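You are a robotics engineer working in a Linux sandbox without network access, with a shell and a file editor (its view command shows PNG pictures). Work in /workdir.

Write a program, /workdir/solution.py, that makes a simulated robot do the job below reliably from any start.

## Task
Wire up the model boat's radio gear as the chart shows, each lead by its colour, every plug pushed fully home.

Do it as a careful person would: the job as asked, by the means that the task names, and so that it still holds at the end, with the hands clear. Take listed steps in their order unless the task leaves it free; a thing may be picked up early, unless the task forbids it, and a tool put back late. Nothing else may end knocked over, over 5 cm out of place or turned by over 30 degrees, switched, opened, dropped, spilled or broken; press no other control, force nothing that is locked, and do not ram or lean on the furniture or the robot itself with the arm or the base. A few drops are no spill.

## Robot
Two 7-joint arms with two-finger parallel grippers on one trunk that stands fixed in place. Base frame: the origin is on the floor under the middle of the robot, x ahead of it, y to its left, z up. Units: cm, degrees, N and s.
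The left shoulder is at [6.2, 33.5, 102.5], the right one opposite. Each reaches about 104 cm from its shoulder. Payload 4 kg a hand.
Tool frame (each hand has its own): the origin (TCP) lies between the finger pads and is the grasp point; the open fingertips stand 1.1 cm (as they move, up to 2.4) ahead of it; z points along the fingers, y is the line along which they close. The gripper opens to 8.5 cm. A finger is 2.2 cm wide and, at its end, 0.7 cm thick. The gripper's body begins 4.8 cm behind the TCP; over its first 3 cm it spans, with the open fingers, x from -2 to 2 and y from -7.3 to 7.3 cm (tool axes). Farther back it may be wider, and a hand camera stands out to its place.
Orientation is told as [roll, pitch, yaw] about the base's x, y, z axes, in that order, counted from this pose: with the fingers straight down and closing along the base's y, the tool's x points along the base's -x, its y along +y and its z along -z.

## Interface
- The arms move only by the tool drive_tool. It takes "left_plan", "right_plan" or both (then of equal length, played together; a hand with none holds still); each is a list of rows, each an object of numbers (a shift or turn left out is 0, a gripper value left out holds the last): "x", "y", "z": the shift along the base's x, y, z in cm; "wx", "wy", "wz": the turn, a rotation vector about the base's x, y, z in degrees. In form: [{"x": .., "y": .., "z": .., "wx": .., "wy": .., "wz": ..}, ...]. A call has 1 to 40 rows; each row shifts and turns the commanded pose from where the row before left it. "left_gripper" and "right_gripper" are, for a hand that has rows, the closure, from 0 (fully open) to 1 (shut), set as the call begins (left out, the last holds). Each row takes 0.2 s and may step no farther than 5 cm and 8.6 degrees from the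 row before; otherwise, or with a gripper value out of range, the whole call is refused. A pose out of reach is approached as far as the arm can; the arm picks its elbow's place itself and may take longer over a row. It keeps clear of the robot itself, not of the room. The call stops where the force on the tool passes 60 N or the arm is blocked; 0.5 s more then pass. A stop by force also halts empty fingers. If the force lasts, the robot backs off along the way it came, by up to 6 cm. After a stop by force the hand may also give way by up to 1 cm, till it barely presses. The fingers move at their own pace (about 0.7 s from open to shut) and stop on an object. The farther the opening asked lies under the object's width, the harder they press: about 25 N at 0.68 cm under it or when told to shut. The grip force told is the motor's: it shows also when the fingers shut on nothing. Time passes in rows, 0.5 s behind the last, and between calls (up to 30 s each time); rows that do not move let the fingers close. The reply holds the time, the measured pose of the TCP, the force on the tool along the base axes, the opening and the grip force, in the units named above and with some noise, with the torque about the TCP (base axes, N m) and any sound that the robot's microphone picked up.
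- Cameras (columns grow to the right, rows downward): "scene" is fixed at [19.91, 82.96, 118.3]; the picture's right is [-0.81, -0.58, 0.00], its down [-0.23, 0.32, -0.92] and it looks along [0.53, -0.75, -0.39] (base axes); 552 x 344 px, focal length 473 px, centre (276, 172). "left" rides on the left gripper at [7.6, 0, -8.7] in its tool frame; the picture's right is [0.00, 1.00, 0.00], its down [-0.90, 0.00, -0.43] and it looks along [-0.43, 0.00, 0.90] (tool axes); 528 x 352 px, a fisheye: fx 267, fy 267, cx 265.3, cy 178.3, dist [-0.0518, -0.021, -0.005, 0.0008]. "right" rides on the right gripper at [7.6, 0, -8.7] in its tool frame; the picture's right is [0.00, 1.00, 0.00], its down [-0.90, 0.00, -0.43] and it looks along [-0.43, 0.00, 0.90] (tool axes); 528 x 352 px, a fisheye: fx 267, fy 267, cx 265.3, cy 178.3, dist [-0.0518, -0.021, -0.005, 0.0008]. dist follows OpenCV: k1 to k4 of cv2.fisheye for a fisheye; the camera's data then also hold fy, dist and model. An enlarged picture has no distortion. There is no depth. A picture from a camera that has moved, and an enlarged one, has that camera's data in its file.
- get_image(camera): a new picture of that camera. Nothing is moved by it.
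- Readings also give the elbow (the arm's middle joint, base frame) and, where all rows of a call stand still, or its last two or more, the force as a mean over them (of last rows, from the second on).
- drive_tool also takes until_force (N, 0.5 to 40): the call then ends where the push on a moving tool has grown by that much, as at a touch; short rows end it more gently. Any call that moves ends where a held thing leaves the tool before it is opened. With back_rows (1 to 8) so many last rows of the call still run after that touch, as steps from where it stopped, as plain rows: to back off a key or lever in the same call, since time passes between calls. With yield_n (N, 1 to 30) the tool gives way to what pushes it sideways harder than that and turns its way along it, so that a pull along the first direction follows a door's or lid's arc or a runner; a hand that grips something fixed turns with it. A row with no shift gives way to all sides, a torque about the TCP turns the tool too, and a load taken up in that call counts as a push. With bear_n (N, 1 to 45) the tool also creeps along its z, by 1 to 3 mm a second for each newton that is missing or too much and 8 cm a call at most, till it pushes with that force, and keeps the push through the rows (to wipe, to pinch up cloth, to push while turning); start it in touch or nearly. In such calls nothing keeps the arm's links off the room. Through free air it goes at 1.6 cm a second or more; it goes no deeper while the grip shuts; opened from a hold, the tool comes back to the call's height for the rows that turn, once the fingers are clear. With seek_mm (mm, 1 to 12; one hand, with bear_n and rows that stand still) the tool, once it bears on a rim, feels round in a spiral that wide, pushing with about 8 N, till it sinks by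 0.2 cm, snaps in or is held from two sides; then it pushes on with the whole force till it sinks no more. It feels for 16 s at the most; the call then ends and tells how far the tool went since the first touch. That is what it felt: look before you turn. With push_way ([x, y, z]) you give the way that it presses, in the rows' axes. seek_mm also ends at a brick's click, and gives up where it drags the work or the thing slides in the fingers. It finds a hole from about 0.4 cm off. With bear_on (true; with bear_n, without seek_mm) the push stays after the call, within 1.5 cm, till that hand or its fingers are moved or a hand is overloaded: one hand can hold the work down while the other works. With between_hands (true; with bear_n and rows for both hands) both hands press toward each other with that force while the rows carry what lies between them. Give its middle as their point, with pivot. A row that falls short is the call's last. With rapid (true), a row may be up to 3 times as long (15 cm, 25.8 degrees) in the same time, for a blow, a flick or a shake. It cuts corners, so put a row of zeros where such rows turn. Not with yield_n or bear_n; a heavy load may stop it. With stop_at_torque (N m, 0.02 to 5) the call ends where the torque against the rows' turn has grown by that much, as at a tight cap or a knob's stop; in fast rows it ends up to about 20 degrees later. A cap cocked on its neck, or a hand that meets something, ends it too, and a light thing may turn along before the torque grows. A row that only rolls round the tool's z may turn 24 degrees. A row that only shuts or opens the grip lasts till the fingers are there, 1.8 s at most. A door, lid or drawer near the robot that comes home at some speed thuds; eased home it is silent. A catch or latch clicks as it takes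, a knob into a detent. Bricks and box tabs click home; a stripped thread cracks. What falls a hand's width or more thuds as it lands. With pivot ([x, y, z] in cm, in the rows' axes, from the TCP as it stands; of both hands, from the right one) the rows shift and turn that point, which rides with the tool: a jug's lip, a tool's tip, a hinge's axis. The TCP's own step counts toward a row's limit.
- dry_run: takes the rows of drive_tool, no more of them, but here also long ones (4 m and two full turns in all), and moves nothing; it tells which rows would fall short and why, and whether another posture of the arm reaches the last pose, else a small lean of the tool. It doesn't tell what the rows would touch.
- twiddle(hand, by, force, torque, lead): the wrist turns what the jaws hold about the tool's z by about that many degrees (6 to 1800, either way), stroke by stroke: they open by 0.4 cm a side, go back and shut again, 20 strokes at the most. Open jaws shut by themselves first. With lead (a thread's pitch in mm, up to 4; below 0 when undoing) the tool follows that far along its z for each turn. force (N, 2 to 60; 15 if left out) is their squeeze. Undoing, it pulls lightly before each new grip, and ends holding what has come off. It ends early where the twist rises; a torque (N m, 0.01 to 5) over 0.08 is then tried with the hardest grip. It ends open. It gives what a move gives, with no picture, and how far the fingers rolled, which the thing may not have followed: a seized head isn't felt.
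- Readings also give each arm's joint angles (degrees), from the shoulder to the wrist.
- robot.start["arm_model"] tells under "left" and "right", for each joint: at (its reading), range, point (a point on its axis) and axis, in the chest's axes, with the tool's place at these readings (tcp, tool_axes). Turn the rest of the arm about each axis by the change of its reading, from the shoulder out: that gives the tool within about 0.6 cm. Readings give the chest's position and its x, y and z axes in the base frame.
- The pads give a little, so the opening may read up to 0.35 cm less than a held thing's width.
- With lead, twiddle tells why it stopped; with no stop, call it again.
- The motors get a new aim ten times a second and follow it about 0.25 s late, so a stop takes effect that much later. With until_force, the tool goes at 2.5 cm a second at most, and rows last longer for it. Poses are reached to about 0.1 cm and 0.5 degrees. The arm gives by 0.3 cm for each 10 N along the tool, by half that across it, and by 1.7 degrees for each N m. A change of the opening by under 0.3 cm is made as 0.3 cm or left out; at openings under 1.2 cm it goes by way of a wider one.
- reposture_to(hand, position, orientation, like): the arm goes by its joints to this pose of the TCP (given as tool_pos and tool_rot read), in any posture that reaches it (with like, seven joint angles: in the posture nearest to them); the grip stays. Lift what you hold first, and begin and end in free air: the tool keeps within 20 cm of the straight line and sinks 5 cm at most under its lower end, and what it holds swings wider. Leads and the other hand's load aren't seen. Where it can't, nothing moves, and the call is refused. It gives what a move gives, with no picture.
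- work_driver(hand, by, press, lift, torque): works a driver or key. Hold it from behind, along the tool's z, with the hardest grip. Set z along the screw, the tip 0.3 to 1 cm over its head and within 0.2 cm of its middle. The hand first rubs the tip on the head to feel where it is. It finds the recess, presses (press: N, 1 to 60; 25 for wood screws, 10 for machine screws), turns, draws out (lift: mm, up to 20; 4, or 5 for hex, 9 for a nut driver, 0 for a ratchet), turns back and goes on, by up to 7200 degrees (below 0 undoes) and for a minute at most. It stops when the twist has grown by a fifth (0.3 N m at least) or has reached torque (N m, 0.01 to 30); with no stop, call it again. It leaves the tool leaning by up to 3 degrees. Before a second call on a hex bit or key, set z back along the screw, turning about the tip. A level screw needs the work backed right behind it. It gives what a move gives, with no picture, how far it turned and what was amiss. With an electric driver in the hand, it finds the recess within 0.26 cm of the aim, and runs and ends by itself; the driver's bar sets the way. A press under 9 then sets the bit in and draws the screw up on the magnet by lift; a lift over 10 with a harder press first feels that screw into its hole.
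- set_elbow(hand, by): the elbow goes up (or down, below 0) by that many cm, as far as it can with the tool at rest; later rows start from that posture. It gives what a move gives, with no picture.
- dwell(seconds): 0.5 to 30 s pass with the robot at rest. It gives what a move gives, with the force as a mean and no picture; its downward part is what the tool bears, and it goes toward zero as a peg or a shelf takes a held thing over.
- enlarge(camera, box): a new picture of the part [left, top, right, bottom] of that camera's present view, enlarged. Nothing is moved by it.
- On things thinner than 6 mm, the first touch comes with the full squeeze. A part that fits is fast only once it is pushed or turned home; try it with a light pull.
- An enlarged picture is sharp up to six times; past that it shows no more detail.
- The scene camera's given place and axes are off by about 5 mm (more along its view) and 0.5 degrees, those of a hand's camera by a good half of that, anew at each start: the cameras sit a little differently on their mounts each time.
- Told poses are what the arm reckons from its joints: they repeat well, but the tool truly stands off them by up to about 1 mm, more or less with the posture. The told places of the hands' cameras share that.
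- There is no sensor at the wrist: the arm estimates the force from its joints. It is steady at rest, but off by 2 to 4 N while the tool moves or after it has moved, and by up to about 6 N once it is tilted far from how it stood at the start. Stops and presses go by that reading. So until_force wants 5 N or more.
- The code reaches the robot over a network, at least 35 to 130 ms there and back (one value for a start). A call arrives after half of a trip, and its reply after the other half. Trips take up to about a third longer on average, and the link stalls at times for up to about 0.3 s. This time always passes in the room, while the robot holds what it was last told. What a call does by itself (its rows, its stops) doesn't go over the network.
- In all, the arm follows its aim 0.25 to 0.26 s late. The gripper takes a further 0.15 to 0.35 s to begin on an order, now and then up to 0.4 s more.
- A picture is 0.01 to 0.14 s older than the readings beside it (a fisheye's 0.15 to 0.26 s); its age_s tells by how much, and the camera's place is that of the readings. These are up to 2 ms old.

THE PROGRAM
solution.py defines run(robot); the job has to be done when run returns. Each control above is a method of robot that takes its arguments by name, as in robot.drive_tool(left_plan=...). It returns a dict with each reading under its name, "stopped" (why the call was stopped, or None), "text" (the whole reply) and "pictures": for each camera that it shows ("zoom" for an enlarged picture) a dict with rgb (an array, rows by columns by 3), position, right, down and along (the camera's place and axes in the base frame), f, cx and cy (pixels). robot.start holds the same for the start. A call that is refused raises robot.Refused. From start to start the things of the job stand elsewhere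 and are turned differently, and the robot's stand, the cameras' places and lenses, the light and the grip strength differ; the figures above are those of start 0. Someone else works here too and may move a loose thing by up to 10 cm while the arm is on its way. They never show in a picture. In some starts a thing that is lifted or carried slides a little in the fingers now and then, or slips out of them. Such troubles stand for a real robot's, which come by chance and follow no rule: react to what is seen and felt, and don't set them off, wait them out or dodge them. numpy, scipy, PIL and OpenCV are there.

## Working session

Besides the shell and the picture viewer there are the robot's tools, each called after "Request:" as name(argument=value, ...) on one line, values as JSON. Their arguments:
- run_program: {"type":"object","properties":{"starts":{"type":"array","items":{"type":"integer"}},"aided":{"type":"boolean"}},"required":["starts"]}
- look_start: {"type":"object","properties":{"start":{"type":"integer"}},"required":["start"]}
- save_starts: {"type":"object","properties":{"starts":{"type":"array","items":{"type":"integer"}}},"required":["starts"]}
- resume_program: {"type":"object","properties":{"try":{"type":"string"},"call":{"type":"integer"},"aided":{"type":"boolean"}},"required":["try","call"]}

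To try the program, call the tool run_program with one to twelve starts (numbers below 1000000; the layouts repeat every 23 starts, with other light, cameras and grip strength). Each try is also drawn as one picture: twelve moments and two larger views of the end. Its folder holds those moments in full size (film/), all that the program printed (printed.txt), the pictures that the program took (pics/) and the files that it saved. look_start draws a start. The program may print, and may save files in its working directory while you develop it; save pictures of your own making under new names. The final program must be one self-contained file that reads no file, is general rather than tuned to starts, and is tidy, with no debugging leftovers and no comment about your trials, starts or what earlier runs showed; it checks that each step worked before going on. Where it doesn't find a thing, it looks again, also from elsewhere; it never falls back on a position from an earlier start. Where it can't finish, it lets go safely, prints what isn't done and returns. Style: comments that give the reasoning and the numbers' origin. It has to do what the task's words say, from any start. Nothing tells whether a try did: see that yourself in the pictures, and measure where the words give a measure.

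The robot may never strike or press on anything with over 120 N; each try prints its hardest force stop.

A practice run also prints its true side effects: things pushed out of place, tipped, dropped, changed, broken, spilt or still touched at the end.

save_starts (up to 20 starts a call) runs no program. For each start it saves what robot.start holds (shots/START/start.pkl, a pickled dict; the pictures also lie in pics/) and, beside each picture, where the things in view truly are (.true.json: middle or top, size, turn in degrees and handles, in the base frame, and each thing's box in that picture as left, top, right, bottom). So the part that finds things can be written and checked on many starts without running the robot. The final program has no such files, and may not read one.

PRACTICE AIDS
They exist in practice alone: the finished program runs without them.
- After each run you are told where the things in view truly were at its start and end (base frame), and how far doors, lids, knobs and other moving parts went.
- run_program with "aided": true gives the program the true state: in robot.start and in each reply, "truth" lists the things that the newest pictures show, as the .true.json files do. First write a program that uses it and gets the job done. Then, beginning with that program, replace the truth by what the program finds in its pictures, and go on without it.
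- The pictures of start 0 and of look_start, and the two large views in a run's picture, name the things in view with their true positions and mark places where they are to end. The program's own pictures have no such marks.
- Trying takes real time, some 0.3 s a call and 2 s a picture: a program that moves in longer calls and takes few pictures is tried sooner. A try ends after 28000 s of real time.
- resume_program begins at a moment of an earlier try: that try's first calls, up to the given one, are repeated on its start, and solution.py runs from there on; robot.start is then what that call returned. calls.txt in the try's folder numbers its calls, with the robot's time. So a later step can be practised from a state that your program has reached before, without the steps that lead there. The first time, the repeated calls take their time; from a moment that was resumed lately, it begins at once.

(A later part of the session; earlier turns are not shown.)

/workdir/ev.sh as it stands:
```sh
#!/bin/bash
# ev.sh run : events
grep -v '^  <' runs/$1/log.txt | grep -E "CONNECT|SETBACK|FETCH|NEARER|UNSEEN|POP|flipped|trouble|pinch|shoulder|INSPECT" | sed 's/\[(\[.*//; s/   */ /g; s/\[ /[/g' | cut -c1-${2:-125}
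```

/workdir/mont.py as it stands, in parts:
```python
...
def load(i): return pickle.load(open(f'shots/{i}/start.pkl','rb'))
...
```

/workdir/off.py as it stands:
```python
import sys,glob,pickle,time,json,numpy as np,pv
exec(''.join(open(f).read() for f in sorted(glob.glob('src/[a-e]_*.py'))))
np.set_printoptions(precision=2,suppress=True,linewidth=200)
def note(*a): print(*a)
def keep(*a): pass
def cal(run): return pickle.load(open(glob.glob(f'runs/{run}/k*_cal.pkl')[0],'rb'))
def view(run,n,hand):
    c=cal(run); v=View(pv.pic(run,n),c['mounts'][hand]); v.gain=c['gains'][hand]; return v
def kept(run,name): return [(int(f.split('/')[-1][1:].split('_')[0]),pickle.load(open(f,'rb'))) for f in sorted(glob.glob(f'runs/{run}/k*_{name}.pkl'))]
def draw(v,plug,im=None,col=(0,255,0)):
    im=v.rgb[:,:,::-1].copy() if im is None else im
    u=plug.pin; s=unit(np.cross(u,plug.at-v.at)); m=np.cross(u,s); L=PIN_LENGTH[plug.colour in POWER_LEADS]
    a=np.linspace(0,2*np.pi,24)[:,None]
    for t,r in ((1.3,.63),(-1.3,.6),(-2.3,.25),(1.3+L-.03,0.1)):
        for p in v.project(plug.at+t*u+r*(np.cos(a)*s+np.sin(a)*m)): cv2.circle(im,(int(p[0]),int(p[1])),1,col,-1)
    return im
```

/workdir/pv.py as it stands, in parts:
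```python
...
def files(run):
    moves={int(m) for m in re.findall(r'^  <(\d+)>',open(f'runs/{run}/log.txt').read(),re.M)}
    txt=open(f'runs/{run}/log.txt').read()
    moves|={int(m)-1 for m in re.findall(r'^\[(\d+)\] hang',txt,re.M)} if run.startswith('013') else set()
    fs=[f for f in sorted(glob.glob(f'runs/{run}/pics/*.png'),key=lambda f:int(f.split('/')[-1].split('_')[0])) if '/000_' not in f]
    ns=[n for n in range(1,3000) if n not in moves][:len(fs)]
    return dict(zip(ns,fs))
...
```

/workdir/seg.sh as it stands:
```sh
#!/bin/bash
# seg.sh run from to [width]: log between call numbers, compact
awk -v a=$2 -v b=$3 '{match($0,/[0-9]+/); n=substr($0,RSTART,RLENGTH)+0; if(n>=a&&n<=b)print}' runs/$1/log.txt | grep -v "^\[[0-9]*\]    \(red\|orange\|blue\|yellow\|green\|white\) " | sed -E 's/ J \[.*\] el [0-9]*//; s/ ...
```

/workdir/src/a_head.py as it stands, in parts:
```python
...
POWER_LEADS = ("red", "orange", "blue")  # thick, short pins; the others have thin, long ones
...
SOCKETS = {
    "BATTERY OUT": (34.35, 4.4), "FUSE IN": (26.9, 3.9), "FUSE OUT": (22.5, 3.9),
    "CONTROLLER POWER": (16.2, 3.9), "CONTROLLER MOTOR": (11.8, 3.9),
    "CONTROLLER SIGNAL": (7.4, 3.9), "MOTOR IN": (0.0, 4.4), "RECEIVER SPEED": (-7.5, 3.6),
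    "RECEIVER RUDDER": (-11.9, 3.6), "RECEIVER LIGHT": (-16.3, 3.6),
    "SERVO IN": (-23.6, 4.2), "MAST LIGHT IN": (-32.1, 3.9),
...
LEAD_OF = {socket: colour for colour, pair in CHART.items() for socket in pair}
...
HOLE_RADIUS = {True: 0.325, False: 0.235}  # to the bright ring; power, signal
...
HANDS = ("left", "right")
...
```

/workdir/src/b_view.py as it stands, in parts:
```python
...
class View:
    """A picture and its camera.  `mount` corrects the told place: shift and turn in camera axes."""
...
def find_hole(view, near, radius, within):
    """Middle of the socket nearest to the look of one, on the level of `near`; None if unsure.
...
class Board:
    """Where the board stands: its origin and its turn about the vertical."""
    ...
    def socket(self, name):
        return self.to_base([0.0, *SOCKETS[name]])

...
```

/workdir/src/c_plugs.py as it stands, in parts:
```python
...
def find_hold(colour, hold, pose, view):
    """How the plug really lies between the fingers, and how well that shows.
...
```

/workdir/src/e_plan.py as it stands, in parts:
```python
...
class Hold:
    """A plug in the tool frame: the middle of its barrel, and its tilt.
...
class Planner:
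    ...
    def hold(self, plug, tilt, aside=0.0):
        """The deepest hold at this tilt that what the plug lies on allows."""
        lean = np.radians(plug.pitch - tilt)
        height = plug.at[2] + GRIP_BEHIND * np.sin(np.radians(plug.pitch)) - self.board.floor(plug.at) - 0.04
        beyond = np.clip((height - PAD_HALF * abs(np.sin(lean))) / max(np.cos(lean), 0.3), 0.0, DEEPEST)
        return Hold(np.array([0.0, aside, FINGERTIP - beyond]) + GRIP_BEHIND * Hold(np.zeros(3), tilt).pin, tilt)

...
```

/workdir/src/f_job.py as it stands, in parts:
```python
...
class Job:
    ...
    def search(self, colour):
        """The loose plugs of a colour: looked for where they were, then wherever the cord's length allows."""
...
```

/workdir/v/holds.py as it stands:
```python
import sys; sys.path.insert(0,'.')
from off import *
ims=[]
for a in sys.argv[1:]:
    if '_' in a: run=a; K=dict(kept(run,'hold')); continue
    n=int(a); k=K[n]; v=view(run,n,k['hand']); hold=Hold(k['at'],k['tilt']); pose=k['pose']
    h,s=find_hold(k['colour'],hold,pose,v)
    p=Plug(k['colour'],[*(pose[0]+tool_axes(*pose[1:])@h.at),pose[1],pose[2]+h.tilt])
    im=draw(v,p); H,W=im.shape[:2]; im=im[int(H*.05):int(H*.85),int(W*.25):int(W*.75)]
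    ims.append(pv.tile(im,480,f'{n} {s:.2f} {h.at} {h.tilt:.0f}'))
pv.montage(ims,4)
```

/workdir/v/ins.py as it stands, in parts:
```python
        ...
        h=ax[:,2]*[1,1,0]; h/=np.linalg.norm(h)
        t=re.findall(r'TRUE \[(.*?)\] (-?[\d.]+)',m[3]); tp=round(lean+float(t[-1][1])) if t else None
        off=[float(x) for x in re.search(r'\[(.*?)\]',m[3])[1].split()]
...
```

View /workdir/v/a.png

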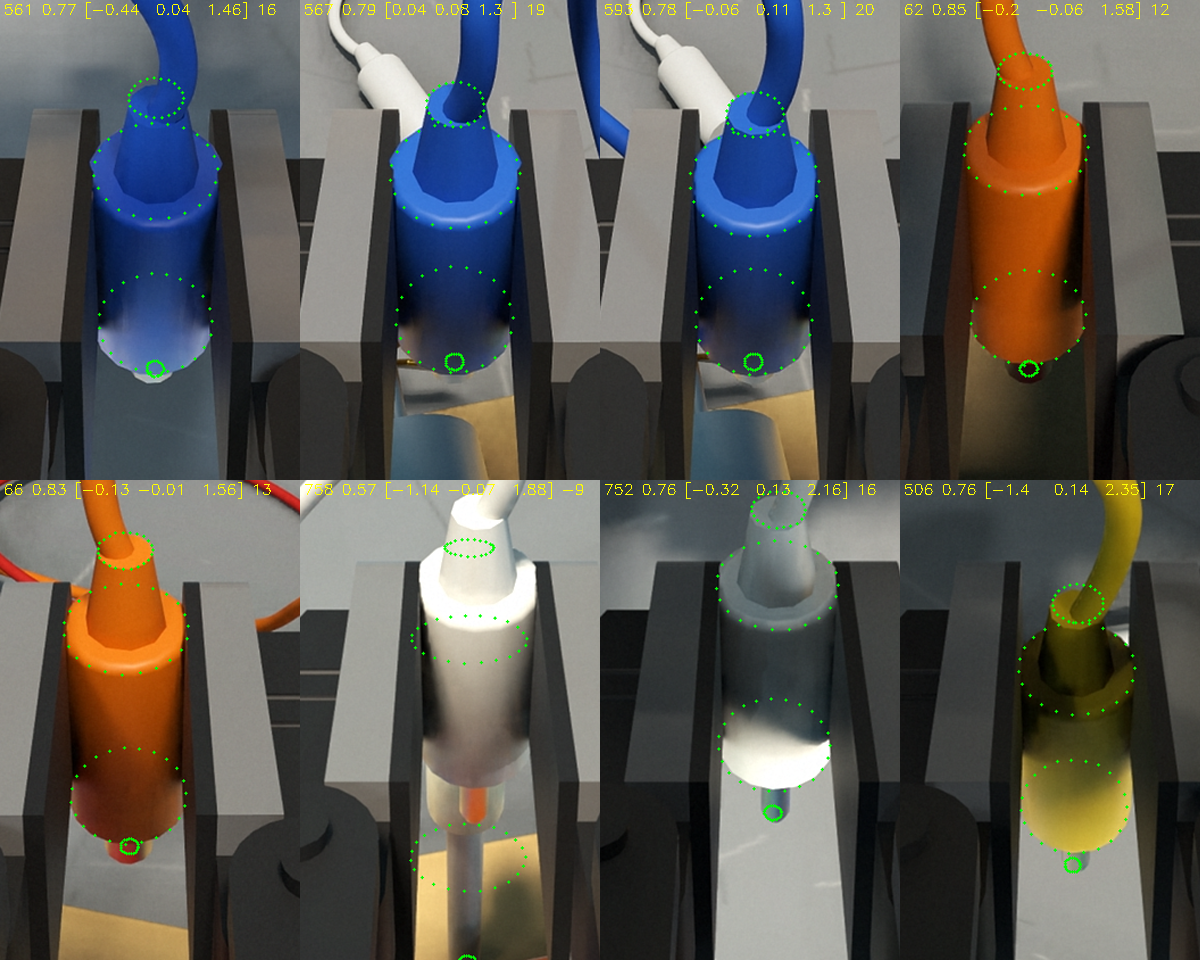

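```bash
cd /workdir; cat > v/settle.py <<'E'
import sys,re,json; sys.path.insert(0,'.')
import pv,numpy as np
from scipy.spatial.transform import Rotation as R
np.set_printoptions(precision=2,suppress=True)
for run in sys.argv[1:]:
    F=pv.files(run); M={}
    for l in open(f'runs/{run}/log.txt'):
        m=re.match(r'  <(\d+)> ([\d.]+) \w+ (.) n=(\d+) \[(.*?)\] \[(.*?)\]',l)
        if m: M[int(m[1]),m[3]]=(np.array(eval(m[5])),np.array(eval(m[6])),int(m[4]))
    holds={int(x) for x in re.findall(r'\[(\d+)\]\s+hold',open(f'runs/{run}/log.txt').read())}
    holes={int(x) for x in re.findall(r'\[(\d+)\]\s+hole',open(f'runs/{run}/log.txt').read())}
    close={int(x) for x in re.findall(r'\[(\d+)\]\s+close',open(f'runs/{run}/log.txt').read())}
    out={'hold':[],'hole':[],'close':[],'look':[]}
    for n,f in F.items():
        d=json.load(open(f[:-4]+'.json')); best=None
        for h in 'lr':
            if (n-1,h) in M:
                at,rot,k=M[n-1,h]; ax=R.from_euler('xyz',rot,degrees=True).as_matrix()@np.diag([-1,1,-1.])
                e=(np.array(d['position'])-at)@ax
                if np.linalg.norm(e-[7.6,0,-8.7])<2: out['hold' if n in holds else 'hole' if n in holes else 'close' if n in close else 'look'].append((h,e))
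    med={h:np.median([e for v in out.values() for hh,e in v if hh==h],axis=0) for h in 'lr'}
    for k,v in out.items():
        print(run,k,len(v),np.percentile([np.linalg.norm(e-med[h]) for h,e in v],[50,75,90,100]))
E
python3 v/settle.py 014_start0 014_start8; ./seg.sh 014_start0 561 568 150; cat $(python3 -c "
import pv;print(pv.files('014_start0')[567][:-4]+'.json')") | tr -d ' \n' | cut -c1-500
```

```text
014_start0 hold 56 [0.11 0.17 0.22 0.3 ]
014_start0 hole 17 [0.16 0.17 0.17 0.18]
014_start0 close 20 [0.18 0.23 0.28 0.32]
014_start0 look 124 [0.03 0.05 0.07 0.29]
014_start8 hold 45 [0.08 0.11 0.19 0.21]
014_start8 hole 15 [0.06 0.1  0.12 0.14]
014_start8 close 18 [0.13 0.19 0.2  0.21]
014_start8 look 197 [0.03 0.04 0.06 0.17]
[561] hold 0.77 [-0.31 -0. 1.45] 18.0 => [-0.44 0.04 1.46] 16.0 TRUE [-0.23 0. 1.47] 17.8
 <562> l n=7 [71.77,19.33,87.4] [0.3,6.4,4.2] F [1.2,-1.4,-0.8] g 1.29 25.3 
 <563> l n=25 [70.18,14.36,88.76] [-0.2,7.9,163.2] F [-1.0,0.7,-1.4] g 1.29 25.2 
 <564> 1154.6 set_e l n=0 [70.19,14.35,88.78] [-0.2,7.9,163.2] F [-1.0,0.6,-1.4] g 1.29 24.9 
 <565> l n=10 [66.87,15.26,88.46] [0.2,60.1,163.4] F [-0.1,-2.1,-0.5] g 1.29 24.4 
 <566> l n=5 [62.66,11.05,88.25] [-0.2,72.3,167.6] F [0.3,-1.3,-0.9] g 1.29 25.0 
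[567] hold 0.79 [-0.44 0.04 1.46] 16.0 => [0.04 0.08 1.3 ] 19.3 TRUE [-0.23 -0.02 1.4 ] 17.7
[567] trouble: the blue plug does not go into MOTOR IN
 <568> l n=14 [66.4,9.66,95.97] [-0.1,12.1,158.3] F [-1.1,-0.9,0.7] g 1.29 24.9 
{"position":[56.99,12.26,98.23],"right":[-0.2114,-0.9774,-0.0001],"down":[-0.6697,0.145,-0.7283],"along":[0.7119,-0.1538,-0.6853],"f":1060.9,"cx":265.3,"cy":13.4,"age_s":0.248}
```

```bash
cd /workdir; cat >> v/settle.py <<'E'
    for k,v in out.items():
        print(k,*[e-[7.6,0,-8.7] for h,e in v if h=='l'][:14])
E
python3 v/settle.py 014_start0 | tail -4
```

```text
hold [ 0.15  0.06 -0.05] [0.18 0.04 0.06] [ 0.17 -0.01  0.15] [ 0.06 -0.11 -0.05] [0.19 0.07 0.12] [0.14 0.06 0.1 ] [ 0.2   0.06 -0.04] [0.21 0.11 0.02] [0.17 0.03 0.17] [ 0.    0.13 -0.08] [-0.03  0.15 -0.01] [0.16 0.02 0.13] [ 0.02  0.14 -0.08] [0.16 0.04 0.16]
hole [ 0.17 -0.03  0.15] [0.14 0.08 0.16] [0.18 0.07 0.1 ] [0.17 0.02 0.16] [0.16 0.01 0.16] [0.16 0.01 0.12] [0.16 0.   0.15] [ 0.16 -0.02  0.14] [0.18 0.07 0.12] [0.15 0.03 0.16] [0.14 0.01 0.14] [0.15 0.03 0.15] [0.14 0.01 0.15]
close [ 0.13  0.09 -0.09] [ 0.08 -0.13 -0.07] [ 0.18  0.07 -0.07] [ 0.01  0.1  -0.07] [-0.05  0.14 -0.09] [-0.01  0.12 -0.07] [ 0.18  0.06 -0.05] [ 0.15  0.07 -0.05] [-0.1  -0.05 -0.09] [-0.1  -0.08 -0.13] [ 0.15  0.09 -0.07] [ 0.14  0.05 -0.05] [-0.09  0.03 -0.06] [-0.09  0.08 -0.02]
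look [-0.11  0.02 -0.06] [-0.    0.15 -0.06] [ 0.14  0.08 -0.05] [ 0.1  -0.1  -0.08] [ 0.19 -0.1   0.05] [0.18 0.04 0.02] [ 0.16  0.1  -0.01] [ 0.17 -0.    0.02] [0.19 0.04 0.01] [ 0.21  0.03 -0.01] [ 0.18  0.03 -0.01] [ 0.21  0.11 -0.02] [ 0.2   0.01 -0.02] [ 0.17  0.08 -0.01]
```

```bash
cd /workdir; cat > v/camfit.py <<'E'
import sys,re,json; sys.path.insert(0,'.')
import pv,numpy as np
from scipy.spatial.transform import Rotation as R
from scipy.optimize import least_squares
np.set_printoptions(precision=2,suppress=True)
for run in sys.argv[1:]:
    F=pv.files(run); M={}
    for l in open(f'runs/{run}/log.txt'):
        m=re.match(r'  <(\d+)> ([\d.]+) \w+ (.) n=(\d+) \[(.*?)\] \[(.*?)\]',l)
        if m: M[int(m[1]),m[3]]=(np.array(eval(m[5])),np.array(eval(m[6])),int(m[4]))
    for h in 'lr':
        D=[]
        for n,f in F.items():
            d=json.load(open(f[:-4]+'.json'))
            if (n-1,h) in M:
                at,rot,k=M[n-1,h]; ax=R.from_euler('xyz',rot,degrees=True).as_matrix()@np.diag([-1,1,-1.])
                e=np.array(d['position'])-at
                if np.linalg.norm(e@ax-[7.6,0,-8.7])<2: D.append((e,ax,R.from_matrix(np.array([d['right'],d['down'],d['along']]).T),at))
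        A=np.vstack([np.c_[ax,np.eye(3)] for e,ax,c,at in D]); y=np.concatenate([e for e,*_ in D])
        x=np.linalg.lstsq(A,y,rcond=None)[0]; r=(A@x-y).reshape(-1,3); x0=np.linalg.lstsq(A[:,:3],y,rcond=None)[0]
        print(run,h,len(D),'tool',x[:3],'base',x[3:],'res',r.std(0),'| tool only',(A[:,:3]@x0-y).reshape(-1,3).std(0))
        T=R.from_matrix([ax for e,ax,c,at in D]); C=R.concatenate([c for e,ax,c,at in D]); m0=(T.inv()*C).mean()
        f=lambda x:((R.from_rotvec(x[:3],degrees=True)*T*m0*R.from_rotvec(x[3:],degrees=True)).inv()*C).as_rotvec(degrees=True).ravel()
        s=least_squares(f,np.zeros(6)); print('   turn base',s.x[:3],'res',s.fun.reshape(-1,3).std(0),'| tool only',f(np.zeros(6)).reshape(-1,3).std(0), 'm', (m0*R.from_rotvec(s.x[3:],degrees=True)).as_rotvec(degrees=True))
E
python3 v/camfit.py 014_start0 014_start3 014_start8 014_start14
```

```text
014_start0 l 149 tool [ 7.63 -0.   -8.66] base [ 0.13 -0.05  0.1 ] res [0.02 0.02 0.02] | tool only [0.06 0.05 0.04]
   turn base [-0.02  0.08 -0.01] res [0.03 0.03 0.03] | tool only [0.04 0.05 0.03] m [-19.98 -19.99  88.37]
014_start0 r 68 tool [ 7.63  0.   -8.66] base [ 0.06 -0.11 -0.01] res [0.02 0.02 0.02] | tool only [0.05 0.04 0.02]
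   turn base [-0.03  0.07  0.01] res [0.03 0.03 0.03] | tool only [0.04 0.04 0.03] m [-19.99 -19.99  88.4 ]
014_start3 l 114 tool [ 7.63  0.   -8.68] base [-0.08  0.05  0.06] res [0.02 0.02 0.01] | tool only [0.03 0.03 0.03]
   turn base [-0.    0.06  0.02] res [0.03 0.02 0.03] | tool only [0.04 0.03 0.03] m [-19.99 -19.99  88.39]
014_start3 r 122 tool [ 7.63 -0.   -8.67] base [-0.04  0.08 -0.01] res [0.01 0.02 0.02] | tool only [0.02 0.03 0.02]
   turn base [-0.01  0.07  0.03] res [0.03 0.03 0.03] | tool only [0.04 0.04 0.03] m [-19.98 -19.99  88.4 ]
014_start8 l 174 tool [ 7.63 -0.   -8.66] base [-0.06  0.1   0.08] res [0.02 0.02 0.02] | tool only [0.04 0.04 0.03]
   turn base [-0.03 -0.01  0.05] res [0.03 0.03 0.03] | tool only [0.03 0.04 0.03] m [-19.99 -19.99  88.39]
014_start8 r 101 tool [ 7.63  0.   -8.66] base [ 0.02  0.1  -0.01] res [0.02 0.02 0.02] | tool only [0.03 0.04 0.02]
   turn base [-0.03  0.    0.04] res [0.03 0.03 0.03] | tool only [0.03 0.03 0.03] m [-19.99 -19.99  88.38]
014_start14 l 145 tool [ 7.63  0.   -8.67] base [0.04 0.08 0.06] res [0.02 0.02 0.02] | tool only [0.04 0.03 0.02]
   turn base [-0.12  0.04  0.06] res [0.03 0.03 0.03] | tool only [0.05 0.06 0.04] m [-19.99 -19.98  88.37]
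014_start14 r 56 tool [ 7.63  0.   -8.68] base [ 0.08  0.03 -0.01] res [0.02 0.02 0.02] | tool only [0.03 0.03 0.03]
   turn base [-0.14  0.03  0.07] res [0.03 0.03 0.03] | tool only [0.06 0.06 0.06] m [-19.98 -20.    88.39]
```

```bash
cd /workdir; cat > v/hts.py <<'E'
import sys,re,pickle,glob; import numpy as np
for run in sys.argv[1:]:
    K={int(f.split('/')[-1][1:].split('_')[0]):pickle.load(open(f,'rb')) for f in glob.glob(f'runs/{run}/k*_look.pkl')}
    D={}
    for l in open(f'runs/{run}/log.txt'):
        m=re.match(r'\[(\d+)\]    (red|orange|blue|yellow|green|white) (.*)',l)
        if m and int(m[1]) in K:
            k=K[int(m[1])]
            for s,p in re.findall(r'([\d.]+)\[(.*?)\]',m[3]):
                p=[float(x) for x in p.split()]
                if float(s)>0.75 and abs(p[4])<4 and p[2]<1.3: D.setdefault((k['hand'][0],k['half']),[]).append(p[2])
    c=pickle.load(open(glob.glob(f'runs/{run}/k*_cal.pkl')[0],'rb'))
    print(run,c['board'].round(2),{h[0]:m.round(2).tolist() for h,m in c['mounts'].items()})
    for k,v in sorted(D.items()): print('   ',k,len(v),np.percentile(v,[0,25,50,75,100]))
E
python3 v/hts.py 014_start0 014_start3 014_start8 014_start14; grep -h calib runs/014_start*/log.txt
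```

```text
014_start0 [60.86 10.82 74.05 -0.11] {'l': [0.03, 0.04, 0.1, 0.03, -0.02, -0.05], 'r': [0.03, -0.11, -0.09, 0.06, 0.01, 0.07]}
    ('l', 11.0) 32 [0.7 0.9 0.9 0.9 1. ]
    ('l', 19.0) 10 [0.7 0.8 0.9 0.9 1.1]
    ('r', 11.0) 12 [0.2   0.2   0.3   0.325 0.5  ]
    ('r', 19.0) 3 [0.3  0.35 0.4  0.45 0.5 ]
014_start3 [60.69  1.03 74.01  0.12] {'l': [0.4, -0.38, -0.2, -0.25, -0.34, -0.54], 'r': [-0.03, -0.29, -0.25, 0.25, 0.19, -0.31]}
    ('l', 11.0) 22 [0.8   0.825 0.9   1.    1.2  ]
    ('l', 19.0) 8 [0.5  0.6  0.65 0.8  1.  ]
    ('r', 11.0) 11 [0.4 0.4 0.4 0.5 0.5]
    ('r', 19.0) 16 [0.3 0.4 0.4 0.5 1. ]
014_start8 [60.79  6.03 74.04  0.08] {'l': [0.3, 0.01, 0.22, -0.16, 0.08, -0.1], 'r': [-0.15, 0.36, 0.35, 0.21, -0.22, -0.09]}
    ('l', 11.0) 26 [0.7 0.8 0.8 0.9 1. ]
    ('l', 19.0) 11 [0.6  0.7  0.8  0.85 1.  ]
    ('r', 11.0) 12 [0.2  0.3  0.45 0.5  0.7 ]
    ('r', 19.0) 4 [0.4   0.4   0.55  0.725 0.8  ]
014_start14 [60.83  5.96 74.01  0.11] {'l': [0.08, -0.15, 0.26, 0.25, -0.1, 0.27], 'r': [0.19, 0.09, 0.2, 0.6, -0.04, -0.08]}
    ('l', 11.0) 20 [0.8 0.9 0.9 0.9 1. ]
    ('l', 19.0) 7 [0.8  0.85 0.9  0.9  0.9 ]
    ('r', 11.0) 11 [0.3 0.4 0.5 0.5 0.6]
    ('r', 19.0) 5 [0.4 0.5 0.5 0.5 0.7]
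[25] calib [60.86 10.82 74.05 -0.11  0.03  0.04  0.1   0.03 -0.02 -0.05  0.03 -0.11 -0.09  0.06  0.01  0.07] 45 45 0.035
[25] calib [60.83  5.96 74.01  0.11  0.08 -0.15  0.26  0.25 -0.1   0.27  0.19  0.09  0.2   0.6  -0.04 -0.08] 67 66 0.042
[25] calib [60.69  1.03 74.01  0.12  0.4  -0.38 -0.2  -0.25 -0.34 -0.54 -0.03 -0.29 -0.25  0.25  0.19 -0.31] 64 62 0.064
[25] calib [60.79  6.03 74.04  0.08  0.3   0.01  0.22 -0.16  0.08 -0.1  -0.15  0.36  0.35  0.21 -0.22 -0.09] 68 67 0.058
```

```bash
cd /workdir; sed -i "s/D.setdefault((k\['hand'\]\[0\],k\['half'\]),\[\])/D.setdefault((k['hand'][0],m[2]),[])/; s/^    print(run,c.*//" v/hts.py; python3 v/hts.py 014_start0 014_start14
```

```text
    ('l', 'blue') 13 [0.7 0.8 0.8 0.9 0.9]
    ('l', 'orange') 6 [0.7  0.75 0.9  0.9  1.  ]
    ('l', 'red') 11 [0.8 0.9 0.9 0.9 0.9]
    ('l', 'white') 11 [0.9 0.9 1.  1.  1.1]
    ('l', 'yellow') 1 [1. 1. 1. 1. 1.]
    ('r', 'green') 3 [0.2  0.2  0.2  0.25 0.3 ]
    ('r', 'white') 5 [0.4 0.4 0.5 0.5 0.5]
    ('r', 'yellow') 7 [0.2  0.25 0.3  0.3  0.3 ]
    ('l', 'blue') 7 [0.8  0.85 0.9  0.9  0.9 ]
    ('l', 'orange') 3 [0.8  0.8  0.8  0.85 0.9 ]
    ('l', 'red') 6 [0.9 0.9 0.9 0.9 0.9]
    ('l', 'white') 11 [0.9 0.9 0.9 0.9 1. ]
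    ('r', 'green') 6 [0.3  0.4  0.45 0.5  0.5 ]
    ('r', 'white') 2 [0.6   0.625 0.65  0.675 0.7  ]
    ('r', 'yellow') 8 [0.3 0.4 0.5 0.5 0.6]
```

```bash
cd /workdir; cat > v/bias.py <<'E'
import sys; sys.path.insert(0,'.')
from off import *
for run in sys.argv[1:]:
    c=cal(run); board=Board(c['board']); R={h:[] for h in HANDS}
    for n,k in kept(run,'look')[:22]:
        if not all(m in pv.files(run) for m in (n-4,n-2,n)): continue
        vs=[view(run,m,k['hand']) for m in (n-4,n-2,n)]
        for name in SOCKETS:
            s=board.socket(name); hs=[find_hole(v,s,HOLE_RADIUS[LEAD_OF[name] in POWER_LEADS],0.5) for v in vs]
            if all(h is not None for h in hs): R[k['hand']].append(np.array(hs)[:,:2]-s[:2])
    for h in HANDS:
        if R[h]: print(run,h,len(R[h]),np.median(R[h],axis=0).tolist().__repr__()[:0],np.median(R[h],axis=0).ravel(),np.std(R[h],axis=0).ravel())
E
time python3 v/bias.py 014_start0 014_start3 014_start8 014_start14
```

```text
014_start0 left 5  [-0.03 -0.07 -0.12 -0.07 -0.13  0.02] [0.02 0.03 0.04 0.03 0.03 0.03]
014_start3 left 3  [-0.07 -0.01 -0.22 -0.18 -0.26  0.03] [0.02 0.09 0.07 0.09 0.1  0.03]
014_start3 right 1  [ 0.13 -0.16  0.29 -0.01  0.31 -0.3 ] [0. 0. 0. 0. 0. 0.]
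014_start8 left 10  [-0.   -0.06 -0.04 -0.12 -0.13 -0.01] [0.03 0.05 0.05 0.06 0.06 0.03]
014_start14 left 5  [-0.02 -0.07 -0.09 -0.13 -0.09 -0.04] [0.05 0.02 0.05 0.02 0.04 0.05]
real	0m11.582s
user	0m11.261s
sys	0m0.296s
```

```bash
cd /workdir; python3 pv.py 4 300 014_start8 259 261 276 284 855 857 868 887 938 940 951 1006
```

```text
(no output)
```

View /workdir/v/a.png

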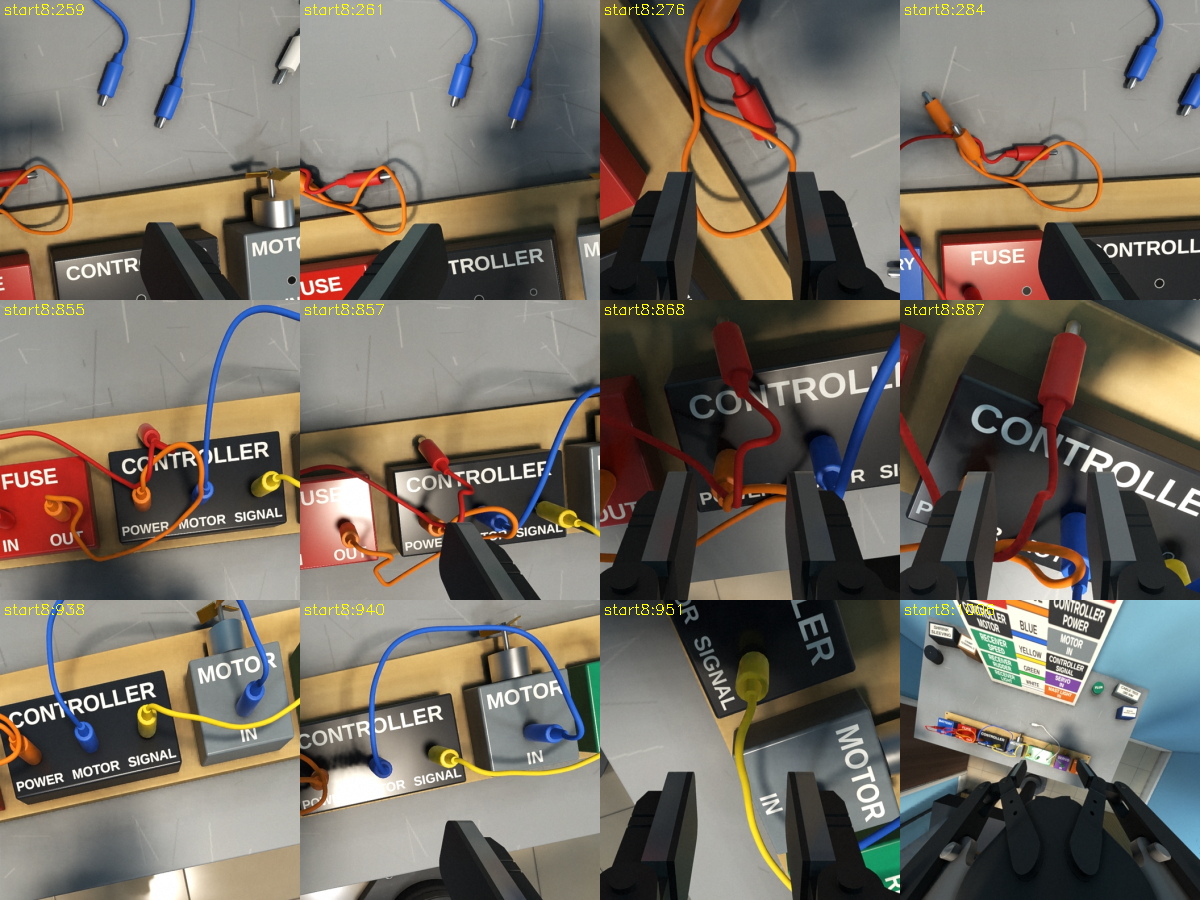

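```bash
cd /workdir; ./seg.sh 014_start3 355 403 130 | grep -vE "^ <"; python3 pv.py 4 330 014_start3 367 370 380 388
```

```text
[356] close 0.99 [0.01 0.18 0. -0.83 0. ]
[358] touch -0.07
[361] hold 0.76 [-0.35 -0. 2.17] 13.9 => [-0.38 0.04 2.18] 14.3 TRUE [-0.74 -0.02 2.2 ] 12.9
[367] hold 0.83 [-0.38 0.04 2.18] 14.3 => [-0.55 -0.03 2.22] 13.7 TRUE [-0.85 0.05 2.26] 12.8
[370] hole None F [1.2 3.2 5.3]
[372] first [0.2 0.01 -0.92] TRUE [-0.73 0.02 2.24] 12.5
[373] push set() [0.25 0.04 -1.03] 89.9 TRUE [-0.83 0.03 2.23] 11.8
[374] push set() [0.15 0. -1.09] 85.4 TRUE [-0.79 -0.06 2.18] 14.3
[375] push set() [0.28 0.07 -1.3 ] 91.2 TRUE [-0.77 0. 2.15] 12.5
[379] seat yellow [0.35 -0.01 -0.01] [0.93] [0.88]
[382] shoulder set() [0.16 0.07 -0.16] 86.7
[383] shoulder set() [0.17 0.07 -0.17] 86.8
[387] seat yellow [0.34 0.02 -0. ] [0.9] [0.88]
[390] shoulder set() [0.2 0.09 -0.07] 86.7
[391] shoulder set() [0.21 0.09 -0.08] 86.8
[395] seat yellow [0.35 0. -0.01] [0.91] [0.87]
[398] shoulder set() [0.15 0.08 -0.12] 86.7
[399] shoulder set() [0.16 0.08 -0.13] 86.8
[403] trouble: the plug in CONTROLLER SIGNAL is not home
[403] SETBACK the plug in CONTROLLER SIGNAL is not home
```

View /workdir/v/a.png

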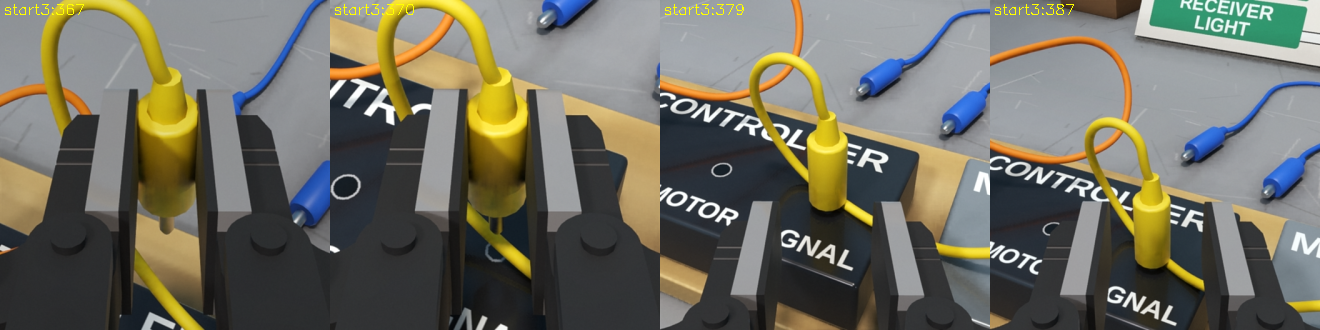

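```bash
cd /workdir; ./ev.sh 014_start0 110 | tail -22; grep -h " hold " runs/014_start*/log.txt | awk '{print $3}' | sort -n | awk '{a[NR]=$1} END{print a[1],a[2],a[3],a[4],a[5],a[6],a[7],a[8],a[int(NR/10)],a[int(NR/2)]}'
```

```text
[693] flipped [31.6, 44.9, -9.5, 88.0, -110.6, -31.1, 86.9]
[694] trouble: reposture_to was refused: it found no way there; nothing moved
[695] SETBACK reposture_to was refused: it found no way there; nothing moved
[702] FETCH yellow [73.53 -1.61 75.04 301.93 0. ] 21
[708] pinch right [73.43 -6.44 75.51 -152.75 0. ] 0 [-0.35 0. 1.5 ] to [72.31 -13.61 74.7 301.93 0. ]
[724] FETCH yellow [75. -12.1 74.7 329.85 0. ] 12
[730] pinch right [78.14 -14.59 74.38 -59.54 0. ] -20 [-0.33 0. 2.28] to [72.3 -20.1 74.7 299.85 0. ]
[744] CONNECT yellow RECEIVER SPEED right [74.62 -18.99 74.7 295.65 0. ] 14 
[777] trouble: the yellow plug does not go into RECEIVER SPEED
[784] SETBACK the yellow plug does not go into RECEIVER SPEED
[790] CONNECT yellow RECEIVER SPEED right [74.82 -18.93 75.05 285.9 -16.71] 10 
[799] trouble: the yellow plug does not go into RECEIVER SPEED
[806] SETBACK the yellow plug does not go into RECEIVER SPEED
[813] CONNECT blue MOTOR IN left [72.33 21.25 75.18 149.7 23.99] 14 
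[835] trouble: the blue plug does not go into MOTOR IN
[842] SETBACK the blue plug does not go into MOTOR IN
[848] CONNECT blue MOTOR IN left [71.82 21.39 74.7 117.97 0. ] 14 
[908] FETCH white [62.47 -0.92 80.72 181.64 70.6 ] 18
[914] pinch right [61.39 -1.24 84. 51.17 0. ] 0 [-0.35 0. 1.5 ] to [73.84 -0.94 74.7 181.64 0. ]
[919] SETBACK the fingers did not close on the cord
[927] CONNECT white RECEIVER LIGHT right [59.1 6.07 78.58 323.47 74.25] 22 []
[936] SETBACK something is in the fingers' way
0.57 0.59 0.61 0.62 0.62 0.62 0.63 0.64 0.68 0.79
```

```bash
cd /workdir; ./seg.sh 014_start0 653 695 135 | grep -v "option" | tail -32; python3 pv.py 4 300 014_start0 662 668 676 684 688 692 697 701
```

```text
[671] close 1.0 [-0.03 -0.04 0. 0.03 0. ]
 <672> l n=6 [76.99,8.89,78.34] [-0.2,7.9,-167.0] F [-2.8,-1.1,-1.3] g 2.55 0.1 
 <673> l n=11 [77.28,8.96,76.55] [0.2,8.1,-166.9] F [0.0,-1.6,2.3] g 2.55 0.0 
[673] touch -0.07
 <674> l n=1 [77.31,9.01,76.57] [0.2,8.2,-166.9] F [-1.5,-0.1,3.5] g 1.29 24.8 
 <675> l n=8 [77.24,8.98,79.36] [0.2,8.1,-166.9] F [0.4,-2.6,-2.0] g 1.29 25.5 
[676] hold 0.59 [-0.45 0. 1.89] -8.2 => [-0.46 0.16 1.88] -10.2 
 <677> l n=7 [75.7,6.08,87.4] [-0.1,8.1,-167.0] F [-0.4,-0.6,0.3] g 1.29 24.6 
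[677] wall [4.2 -9.8 2.6] 0 40
 <678> l n=9 [70.11,-5.45,89.29] [0.0,8.3,148.4] F [0.6,1.0,-1.4] g 1.29 25.4 
 <679> 1396.3 set_e l n=0 [70.11,-5.45,89.28] [0.0,8.2,148.4] F [0.5,1.0,-1.4] g 1.29 25.1 
 <680> l n=10 [66.96,-3.65,88.63] [-0.1,60.2,148.3] F [-0.8,-1.1,-2.1] g 1.29 25.0 
 <681> l n=8 [67.78,1.22,87.97] [0.0,40.0,-179.9] F [-0.4,-2.4,0.5] g 1.29 24.4 
 <682> l n=21 [67.12,1.18,79.84] [0.1,39.9,179.7] F [1.3,-0.5,-0.2] g 1.29 24.7 
 <683> l n=3 [66.45,1.22,80.24] [0.1,40.0,179.7] F [1.7,0.1,-0.7] g 1.29 24.9 
 <684> l n=3 [66.28,1.29,80.7] [0.1,40.8,179.8] F [10.3,-1.3,-1.8] g 1.29 24.8 
 <685> l n=3 [65.91,1.29,81.11] [0.1,41.2,179.9] F [13.8,-2.2,-2.6] g 1.29 24.7 
 <686> l n=3 [65.6,1.32,81.37] [0.1,41.2,179.9] F [12.4,-1.6,-2.5] g 1.29 25.1 
[686] swivel 2.26 -0.03 [11.1 -1.1 -2.3]
 <687> l n=5 [67.2,1.23,81.54] [0.0,39.9,179.7] F [-1.5,-1.9,-0.1] g 1.29 25.2 
[688] hold 0.83 [-0.45 0.16 2.09] 15.0 => [-0.23 0.11 2. ] 10.3 
 <689> l n=6 [67.78,1.16,87.91] [0.1,39.9,-179.9] F [-1.4,-0.3,-2.2] g 1.29 24.7 
 <690> l n=8 [66.79,-3.56,88.56] [0.0,60.3,148.4] F [-0.7,-0.9,-1.0] g 1.29 24.5 
 <691> l n=6 [62.01,-4.84,87.97] [-0.6,77.8,163.5] F [-0.3,0.2,1.8] g 1.29 25.2 
[692] hold 0.64 [-0.23 0.11 2. ] 10.3 => [-0.3 0.04 1.89] -15.1 
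[692] wall [4.2 -9.8 2.6] 0 40
 <693> l n=8 [67.74,1.06,87.66] [0.1,40.1,179.9] F [-1.6,-1.8,-1.5] g 1.29 24.5 
[693] flipped [31.6,44.9,-9.5,88.0,-110.6,-31.1,86.9]
 <694> l n=9 [69.83,-5.54,89.16] [0.2,8.0,148.5] F [-0.7,0.3,0.1] g 1.29 24.7 
[694] trouble: reposture_to was refused: it found no way there; nothing moved
 <695> l n=7 [69.74,-5.44,96.13] [-0.1,10.7,148.5] F [1.3,-0.1,-0.7] g 1.29 24.8 
[695] SETBACK reposture_to was refused: it found no way there; nothing moved
```

View /workdir/v/a.png

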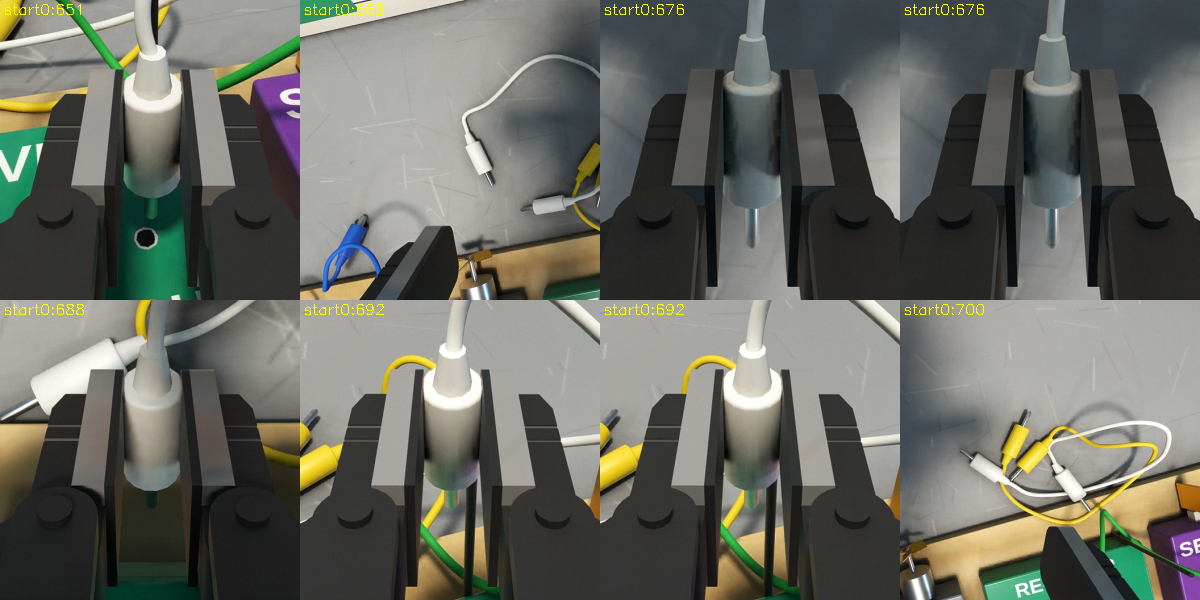

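```bash
cd /workdir; cat > v/holdset.py <<'E'
import sys,re; sys.path.insert(0,'.')
from off import *
OFF={('0','left'):(.13,-.05,.1),('0','right'):(.06,-.11,-.01),('3','left'):(-.08,.05,.06),('3','right'):(-.04,.08,-.01),('8','left'):(-.06,.1,.08),('8','right'):(.02,.1,-.01),('14','left'):(.04,.08,.06),('14','right'):(.08,.03,-.01)}
S=[]
for s in ('0','3','8','14'):
    run='014_start'+s; c=cal(run); log=open(f'runs/{run}/log.txt').read(); F=pv.files(run)
    # recalibrate with the camera tied to the TCP
    k=kept(run,'calib')[0][1]; seen=k['seen']
    def miss(x):
        b=Board(x[:4]); out=[]
        for h,at,axes,focal,mid,name,px,d in seen:
            m=x[4+6*HANDS.index(h):][:6]; q=(b.socket(name)-(at-OFF[s,h]+axes@m[:3]))@(axes@Rotation.from_rotvec(m[3:],degrees=True).as_matrix())
            out.append((q[:2]/q[2]*focal+mid-px)/focal*d)
        return np.array(out)
    x=least_squares(lambda x:np.r_[miss(x).ravel()/.1,x[4:]/.4],k['x'],loss='soft_l1').x
    print(s,x,np.sqrt((miss(x)**2).mean()).round(3))
    for n,k in kept(run,'hold'):
        d=json.load(open(F[n][:-4]+'.json')); d['position']=np.array(d['position'])-OFF[s,k['hand']]
        t=re.findall(r'TRUE \[(.*?)\] (-?[\d.]+)',re.search(rf'\[{n}\]\s+hold.*',log)[0])
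        t=min([np.r_[[float(v) for v in a.split()],float(b)] for a,b in t],key=lambda t:abs(t[1])) if t else None
        S.append(dict(run=run,n=n,k=k,d=d,f=F[n],mount=x[4+6*HANDS.index(k['hand']):][:6],gain=c['gains'][k['hand']],true=t))
pickle.dump(S,open('v/holdset.pkl','wb')); print(len(S))
E
python3 v/holdset.py
cat > v/holdtest.py <<'E'
import sys; sys.path.insert(0,'.')
from off import *
S=pickle.load(open('v/holdset.pkl','rb')); E=[];W=[];t0=time.time()
for s in S:
    k=s['k']; v=View(dict(s['d'],rgb=cv2.imread(s['f'])[:,:,::-1].copy()),s['mount']); v.gain=s['gain']
    t=s['true']; prior=Hold(k['at'],k['tilt'])
    if t is not None:
        true=Hold(t[:3],t[3]); true=Hold(true.at-(0.2 if k['colour'] not in POWER_LEADS else 0)*true.pin,t[3])
        prior=Hold(prior.at+(true.at[2]-prior.at[2])*np.array([-.75,0,1]),prior.tilt)
    h,sc=find_hold(k['colour'],prior,k['pose'],v)
    if t is None: W.append(f"{s['run'][9:]}:{s['n']} {sc:.2f} {h.at[0]-prior.at[0]:.2f} {prior.tilt:.0f}>{h.tilt:.0f}")
    else:
        e=np.r_[h.at-true.at,h.tilt-true.tilt,sc,k['pose'][2]>60,k['colour'] in POWER_LEADS]; E.append(e)
        if abs(e[3])>5 or abs(e[0])>.25: print(s['run'],s['n'],k['colour'],e[:5])
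E=np.array(E)
for u in (0,1):
  for p in (0,1):
    e=E[(E[:,5]==u)&(E[:,6]==p)]; print('upright',u,'power',p,len(e),np.median(e[:,:5],0),1.48*np.median(abs(e[:,:5]-np.median(e[:,:5],0)),0),e[:,4].min().round(2))
print(' | '.join(W)); print(time.time()-t0)
E
python3 v/holdtest.py
```

```text
0 [60.77 10.87 73.96  0.    0.03  0.03  0.09  0.02 -0.01 -0.16  0.05 -0.16  0.08  0.04  0.    0.02] 0.052
3 [60.75  0.97 73.98  0.07  0.39 -0.35 -0.23 -0.2  -0.3  -0.49 -0.04 -0.3  -0.21  0.25  0.17 -0.27] 0.063
8 [60.81  5.92 73.99 -0.02  0.3   0.05  0.19 -0.11  0.06 -0.   -0.15  0.32  0.38  0.14 -0.23  0.01] 0.062
14 [60.77  5.9  73.97  0.06  0.1  -0.14  0.25  0.26 -0.16  0.31  0.19  0.11  0.26  0.68 -0.03 -0.04] 0.057
171
014_start0 326 green [0.29 0.06 0.   5.51 0.85]
014_start0 354 green [0.21 0.08 0.03 6.58 0.74]
014_start0 365 green [ 0.29  0.09 -0.08  7.49  0.88]
014_start0 375 green [ 0.26  0.12 -0.    1.97  0.84]
014_start0 404 yellow [ 0.2   0.09  0.08 12.15  0.79]
014_start0 415 yellow [ 0.28  0.02 -0.06 11.24  0.83]
014_start0 474 yellow [ 0.24  0.   -0.05 -6.73  0.65]
014_start0 752 yellow [0.29 0.05 0.   3.15 0.83]
014_start0 758 yellow [0.2  0.02 0.02 8.15 0.69]
014_start0 767 yellow [ 0.32  0.06 -0.09  5.76  0.68]
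014_start0 777 yellow [-0.08  0.07  0.12 12.66  0.67]
014_start0 798 yellow [ 0.45  0.   -0.03 -1.55  0.65]
014_start3 566 blue [-0.05  0.08 -0.01 -5.09  0.74]
014_start8 175 orange [ 0.07  0.05 -0.1   9.32  0.83]
014_start8 362 green [ 0.06  0.06 -0.02  7.55  0.87]
014_start8 420 yellow [0.07 0.12 0.02 5.53 0.86]
014_start8 506 yellow [-0.17  0.06  0.28  7.55  0.77]
014_start8 530 yellow [-0.    0.04  0.1  13.56  0.84]
014_start8 799 orange [-0.76 -0.06  0.44 15.72  0.63]
upright 0 power 0 32 [0.1  0.06 0.01 1.81 0.82] [0.12 0.04 0.04 2.76 0.04] 0.65
upright 0 power 1 49 [-0.01  0.07 -0.01 -0.89  0.8 ] [0.08 0.04 0.05 1.   0.06] 0.63
upright 1 power 0 22 [0.13 0.06 0.01 0.97 0.78] [0.1  0.05 0.03 0.95 0.08] 0.65
upright 1 power 1 35 [-0.01  0.07 -0.02 -1.25  0.81] [0.07 0.05 0.03 0.94 0.04] 0.71
0:614 0.64 -0.05 -8>-6 | 0:626 0.90 0.04 15>10 | 0:630 0.69 -0.21 10>10 | 0:639 0.76 -0.19 11>8 | 0:648 0.75 -0.19 10>9 | 0:676 0.59 -0.07 -8>-10 | 0:688 0.83 0.03 15>10 | 0:692 0.66 -0.19 10>10 | 3:591 0.88 0.03 -4>5 | 3:603 0.85 0.27 15>15 | 3:607 0.65 0.12 14>15 | 3:616 0.69 -0.15 14>0 | 3:625 0.79 0.24 15>17 | 3:629 0.73 -0.03 17>8 | 3:639 0.64 0.21 7>15 | 3:849 0.72 0.47 10>8 | 8:675 0.90 0.04 -15>-3 | 8:687 0.86 -0.21 15>28 | 8:710 0.84 0.05 10>6 | 8:722 0.84 0.16 15>8 | 8:726 0.67 0.08 8>8 | 8:752 0.76 0.08 14>16 | 8:758 0.61 0.07 16>16 | 14:526 0.63 -0.06 -12>-15 | 14:538 0.76 0.03 15>-2 | 14:548 0.72 -0.03 15>12 | 14:552 0.69 -0.06 12>10 | 14:580 0.74 0.02 19>20 | 14:586 0.63 -0.23 19>-13 | 14:592 0.78 0.25 15>20 | 14:596 0.64 -0.17 20>20 | 14:602 0.75 0.27 15>20 | 14:606 0.63 -0.28 20>-9
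17.527387857437134
```

```bash
cd /workdir; python3 - <<'E'
import pickle,numpy as np
from scipy.spatial.transform import Rotation as R
out=[]
for s in range(23):
    d=pickle.load(open(f'shots/{s}/start.pkl','rb'))
    for h in ('left','right'):
        ax=R.from_euler('xyz',d[h+'_tool_rot'],degrees=True).as_matrix()@np.diag([-1,1,-1.])
        out.append(np.array(d['pictures'][h]['position'])-d[h+'_tool_pos']-ax@[7.63,0,-8.67])
out=np.array(out).reshape(-1,6); print(out.min(0).round(2),out.max(0).round(2),out.mean(0).round(2))
E
python3 v/holds.py 014_start3 616 629 014_start14 586 606 014_start0 758 777 474 014_start8 799
```

```text
[-0.14 -0.13  0.04 -0.13 -0.13 -0.05] [0.14 0.13 0.1  0.13 0.13 0.04] [-0.    0.    0.07 -0.01 -0.   -0.01]
```

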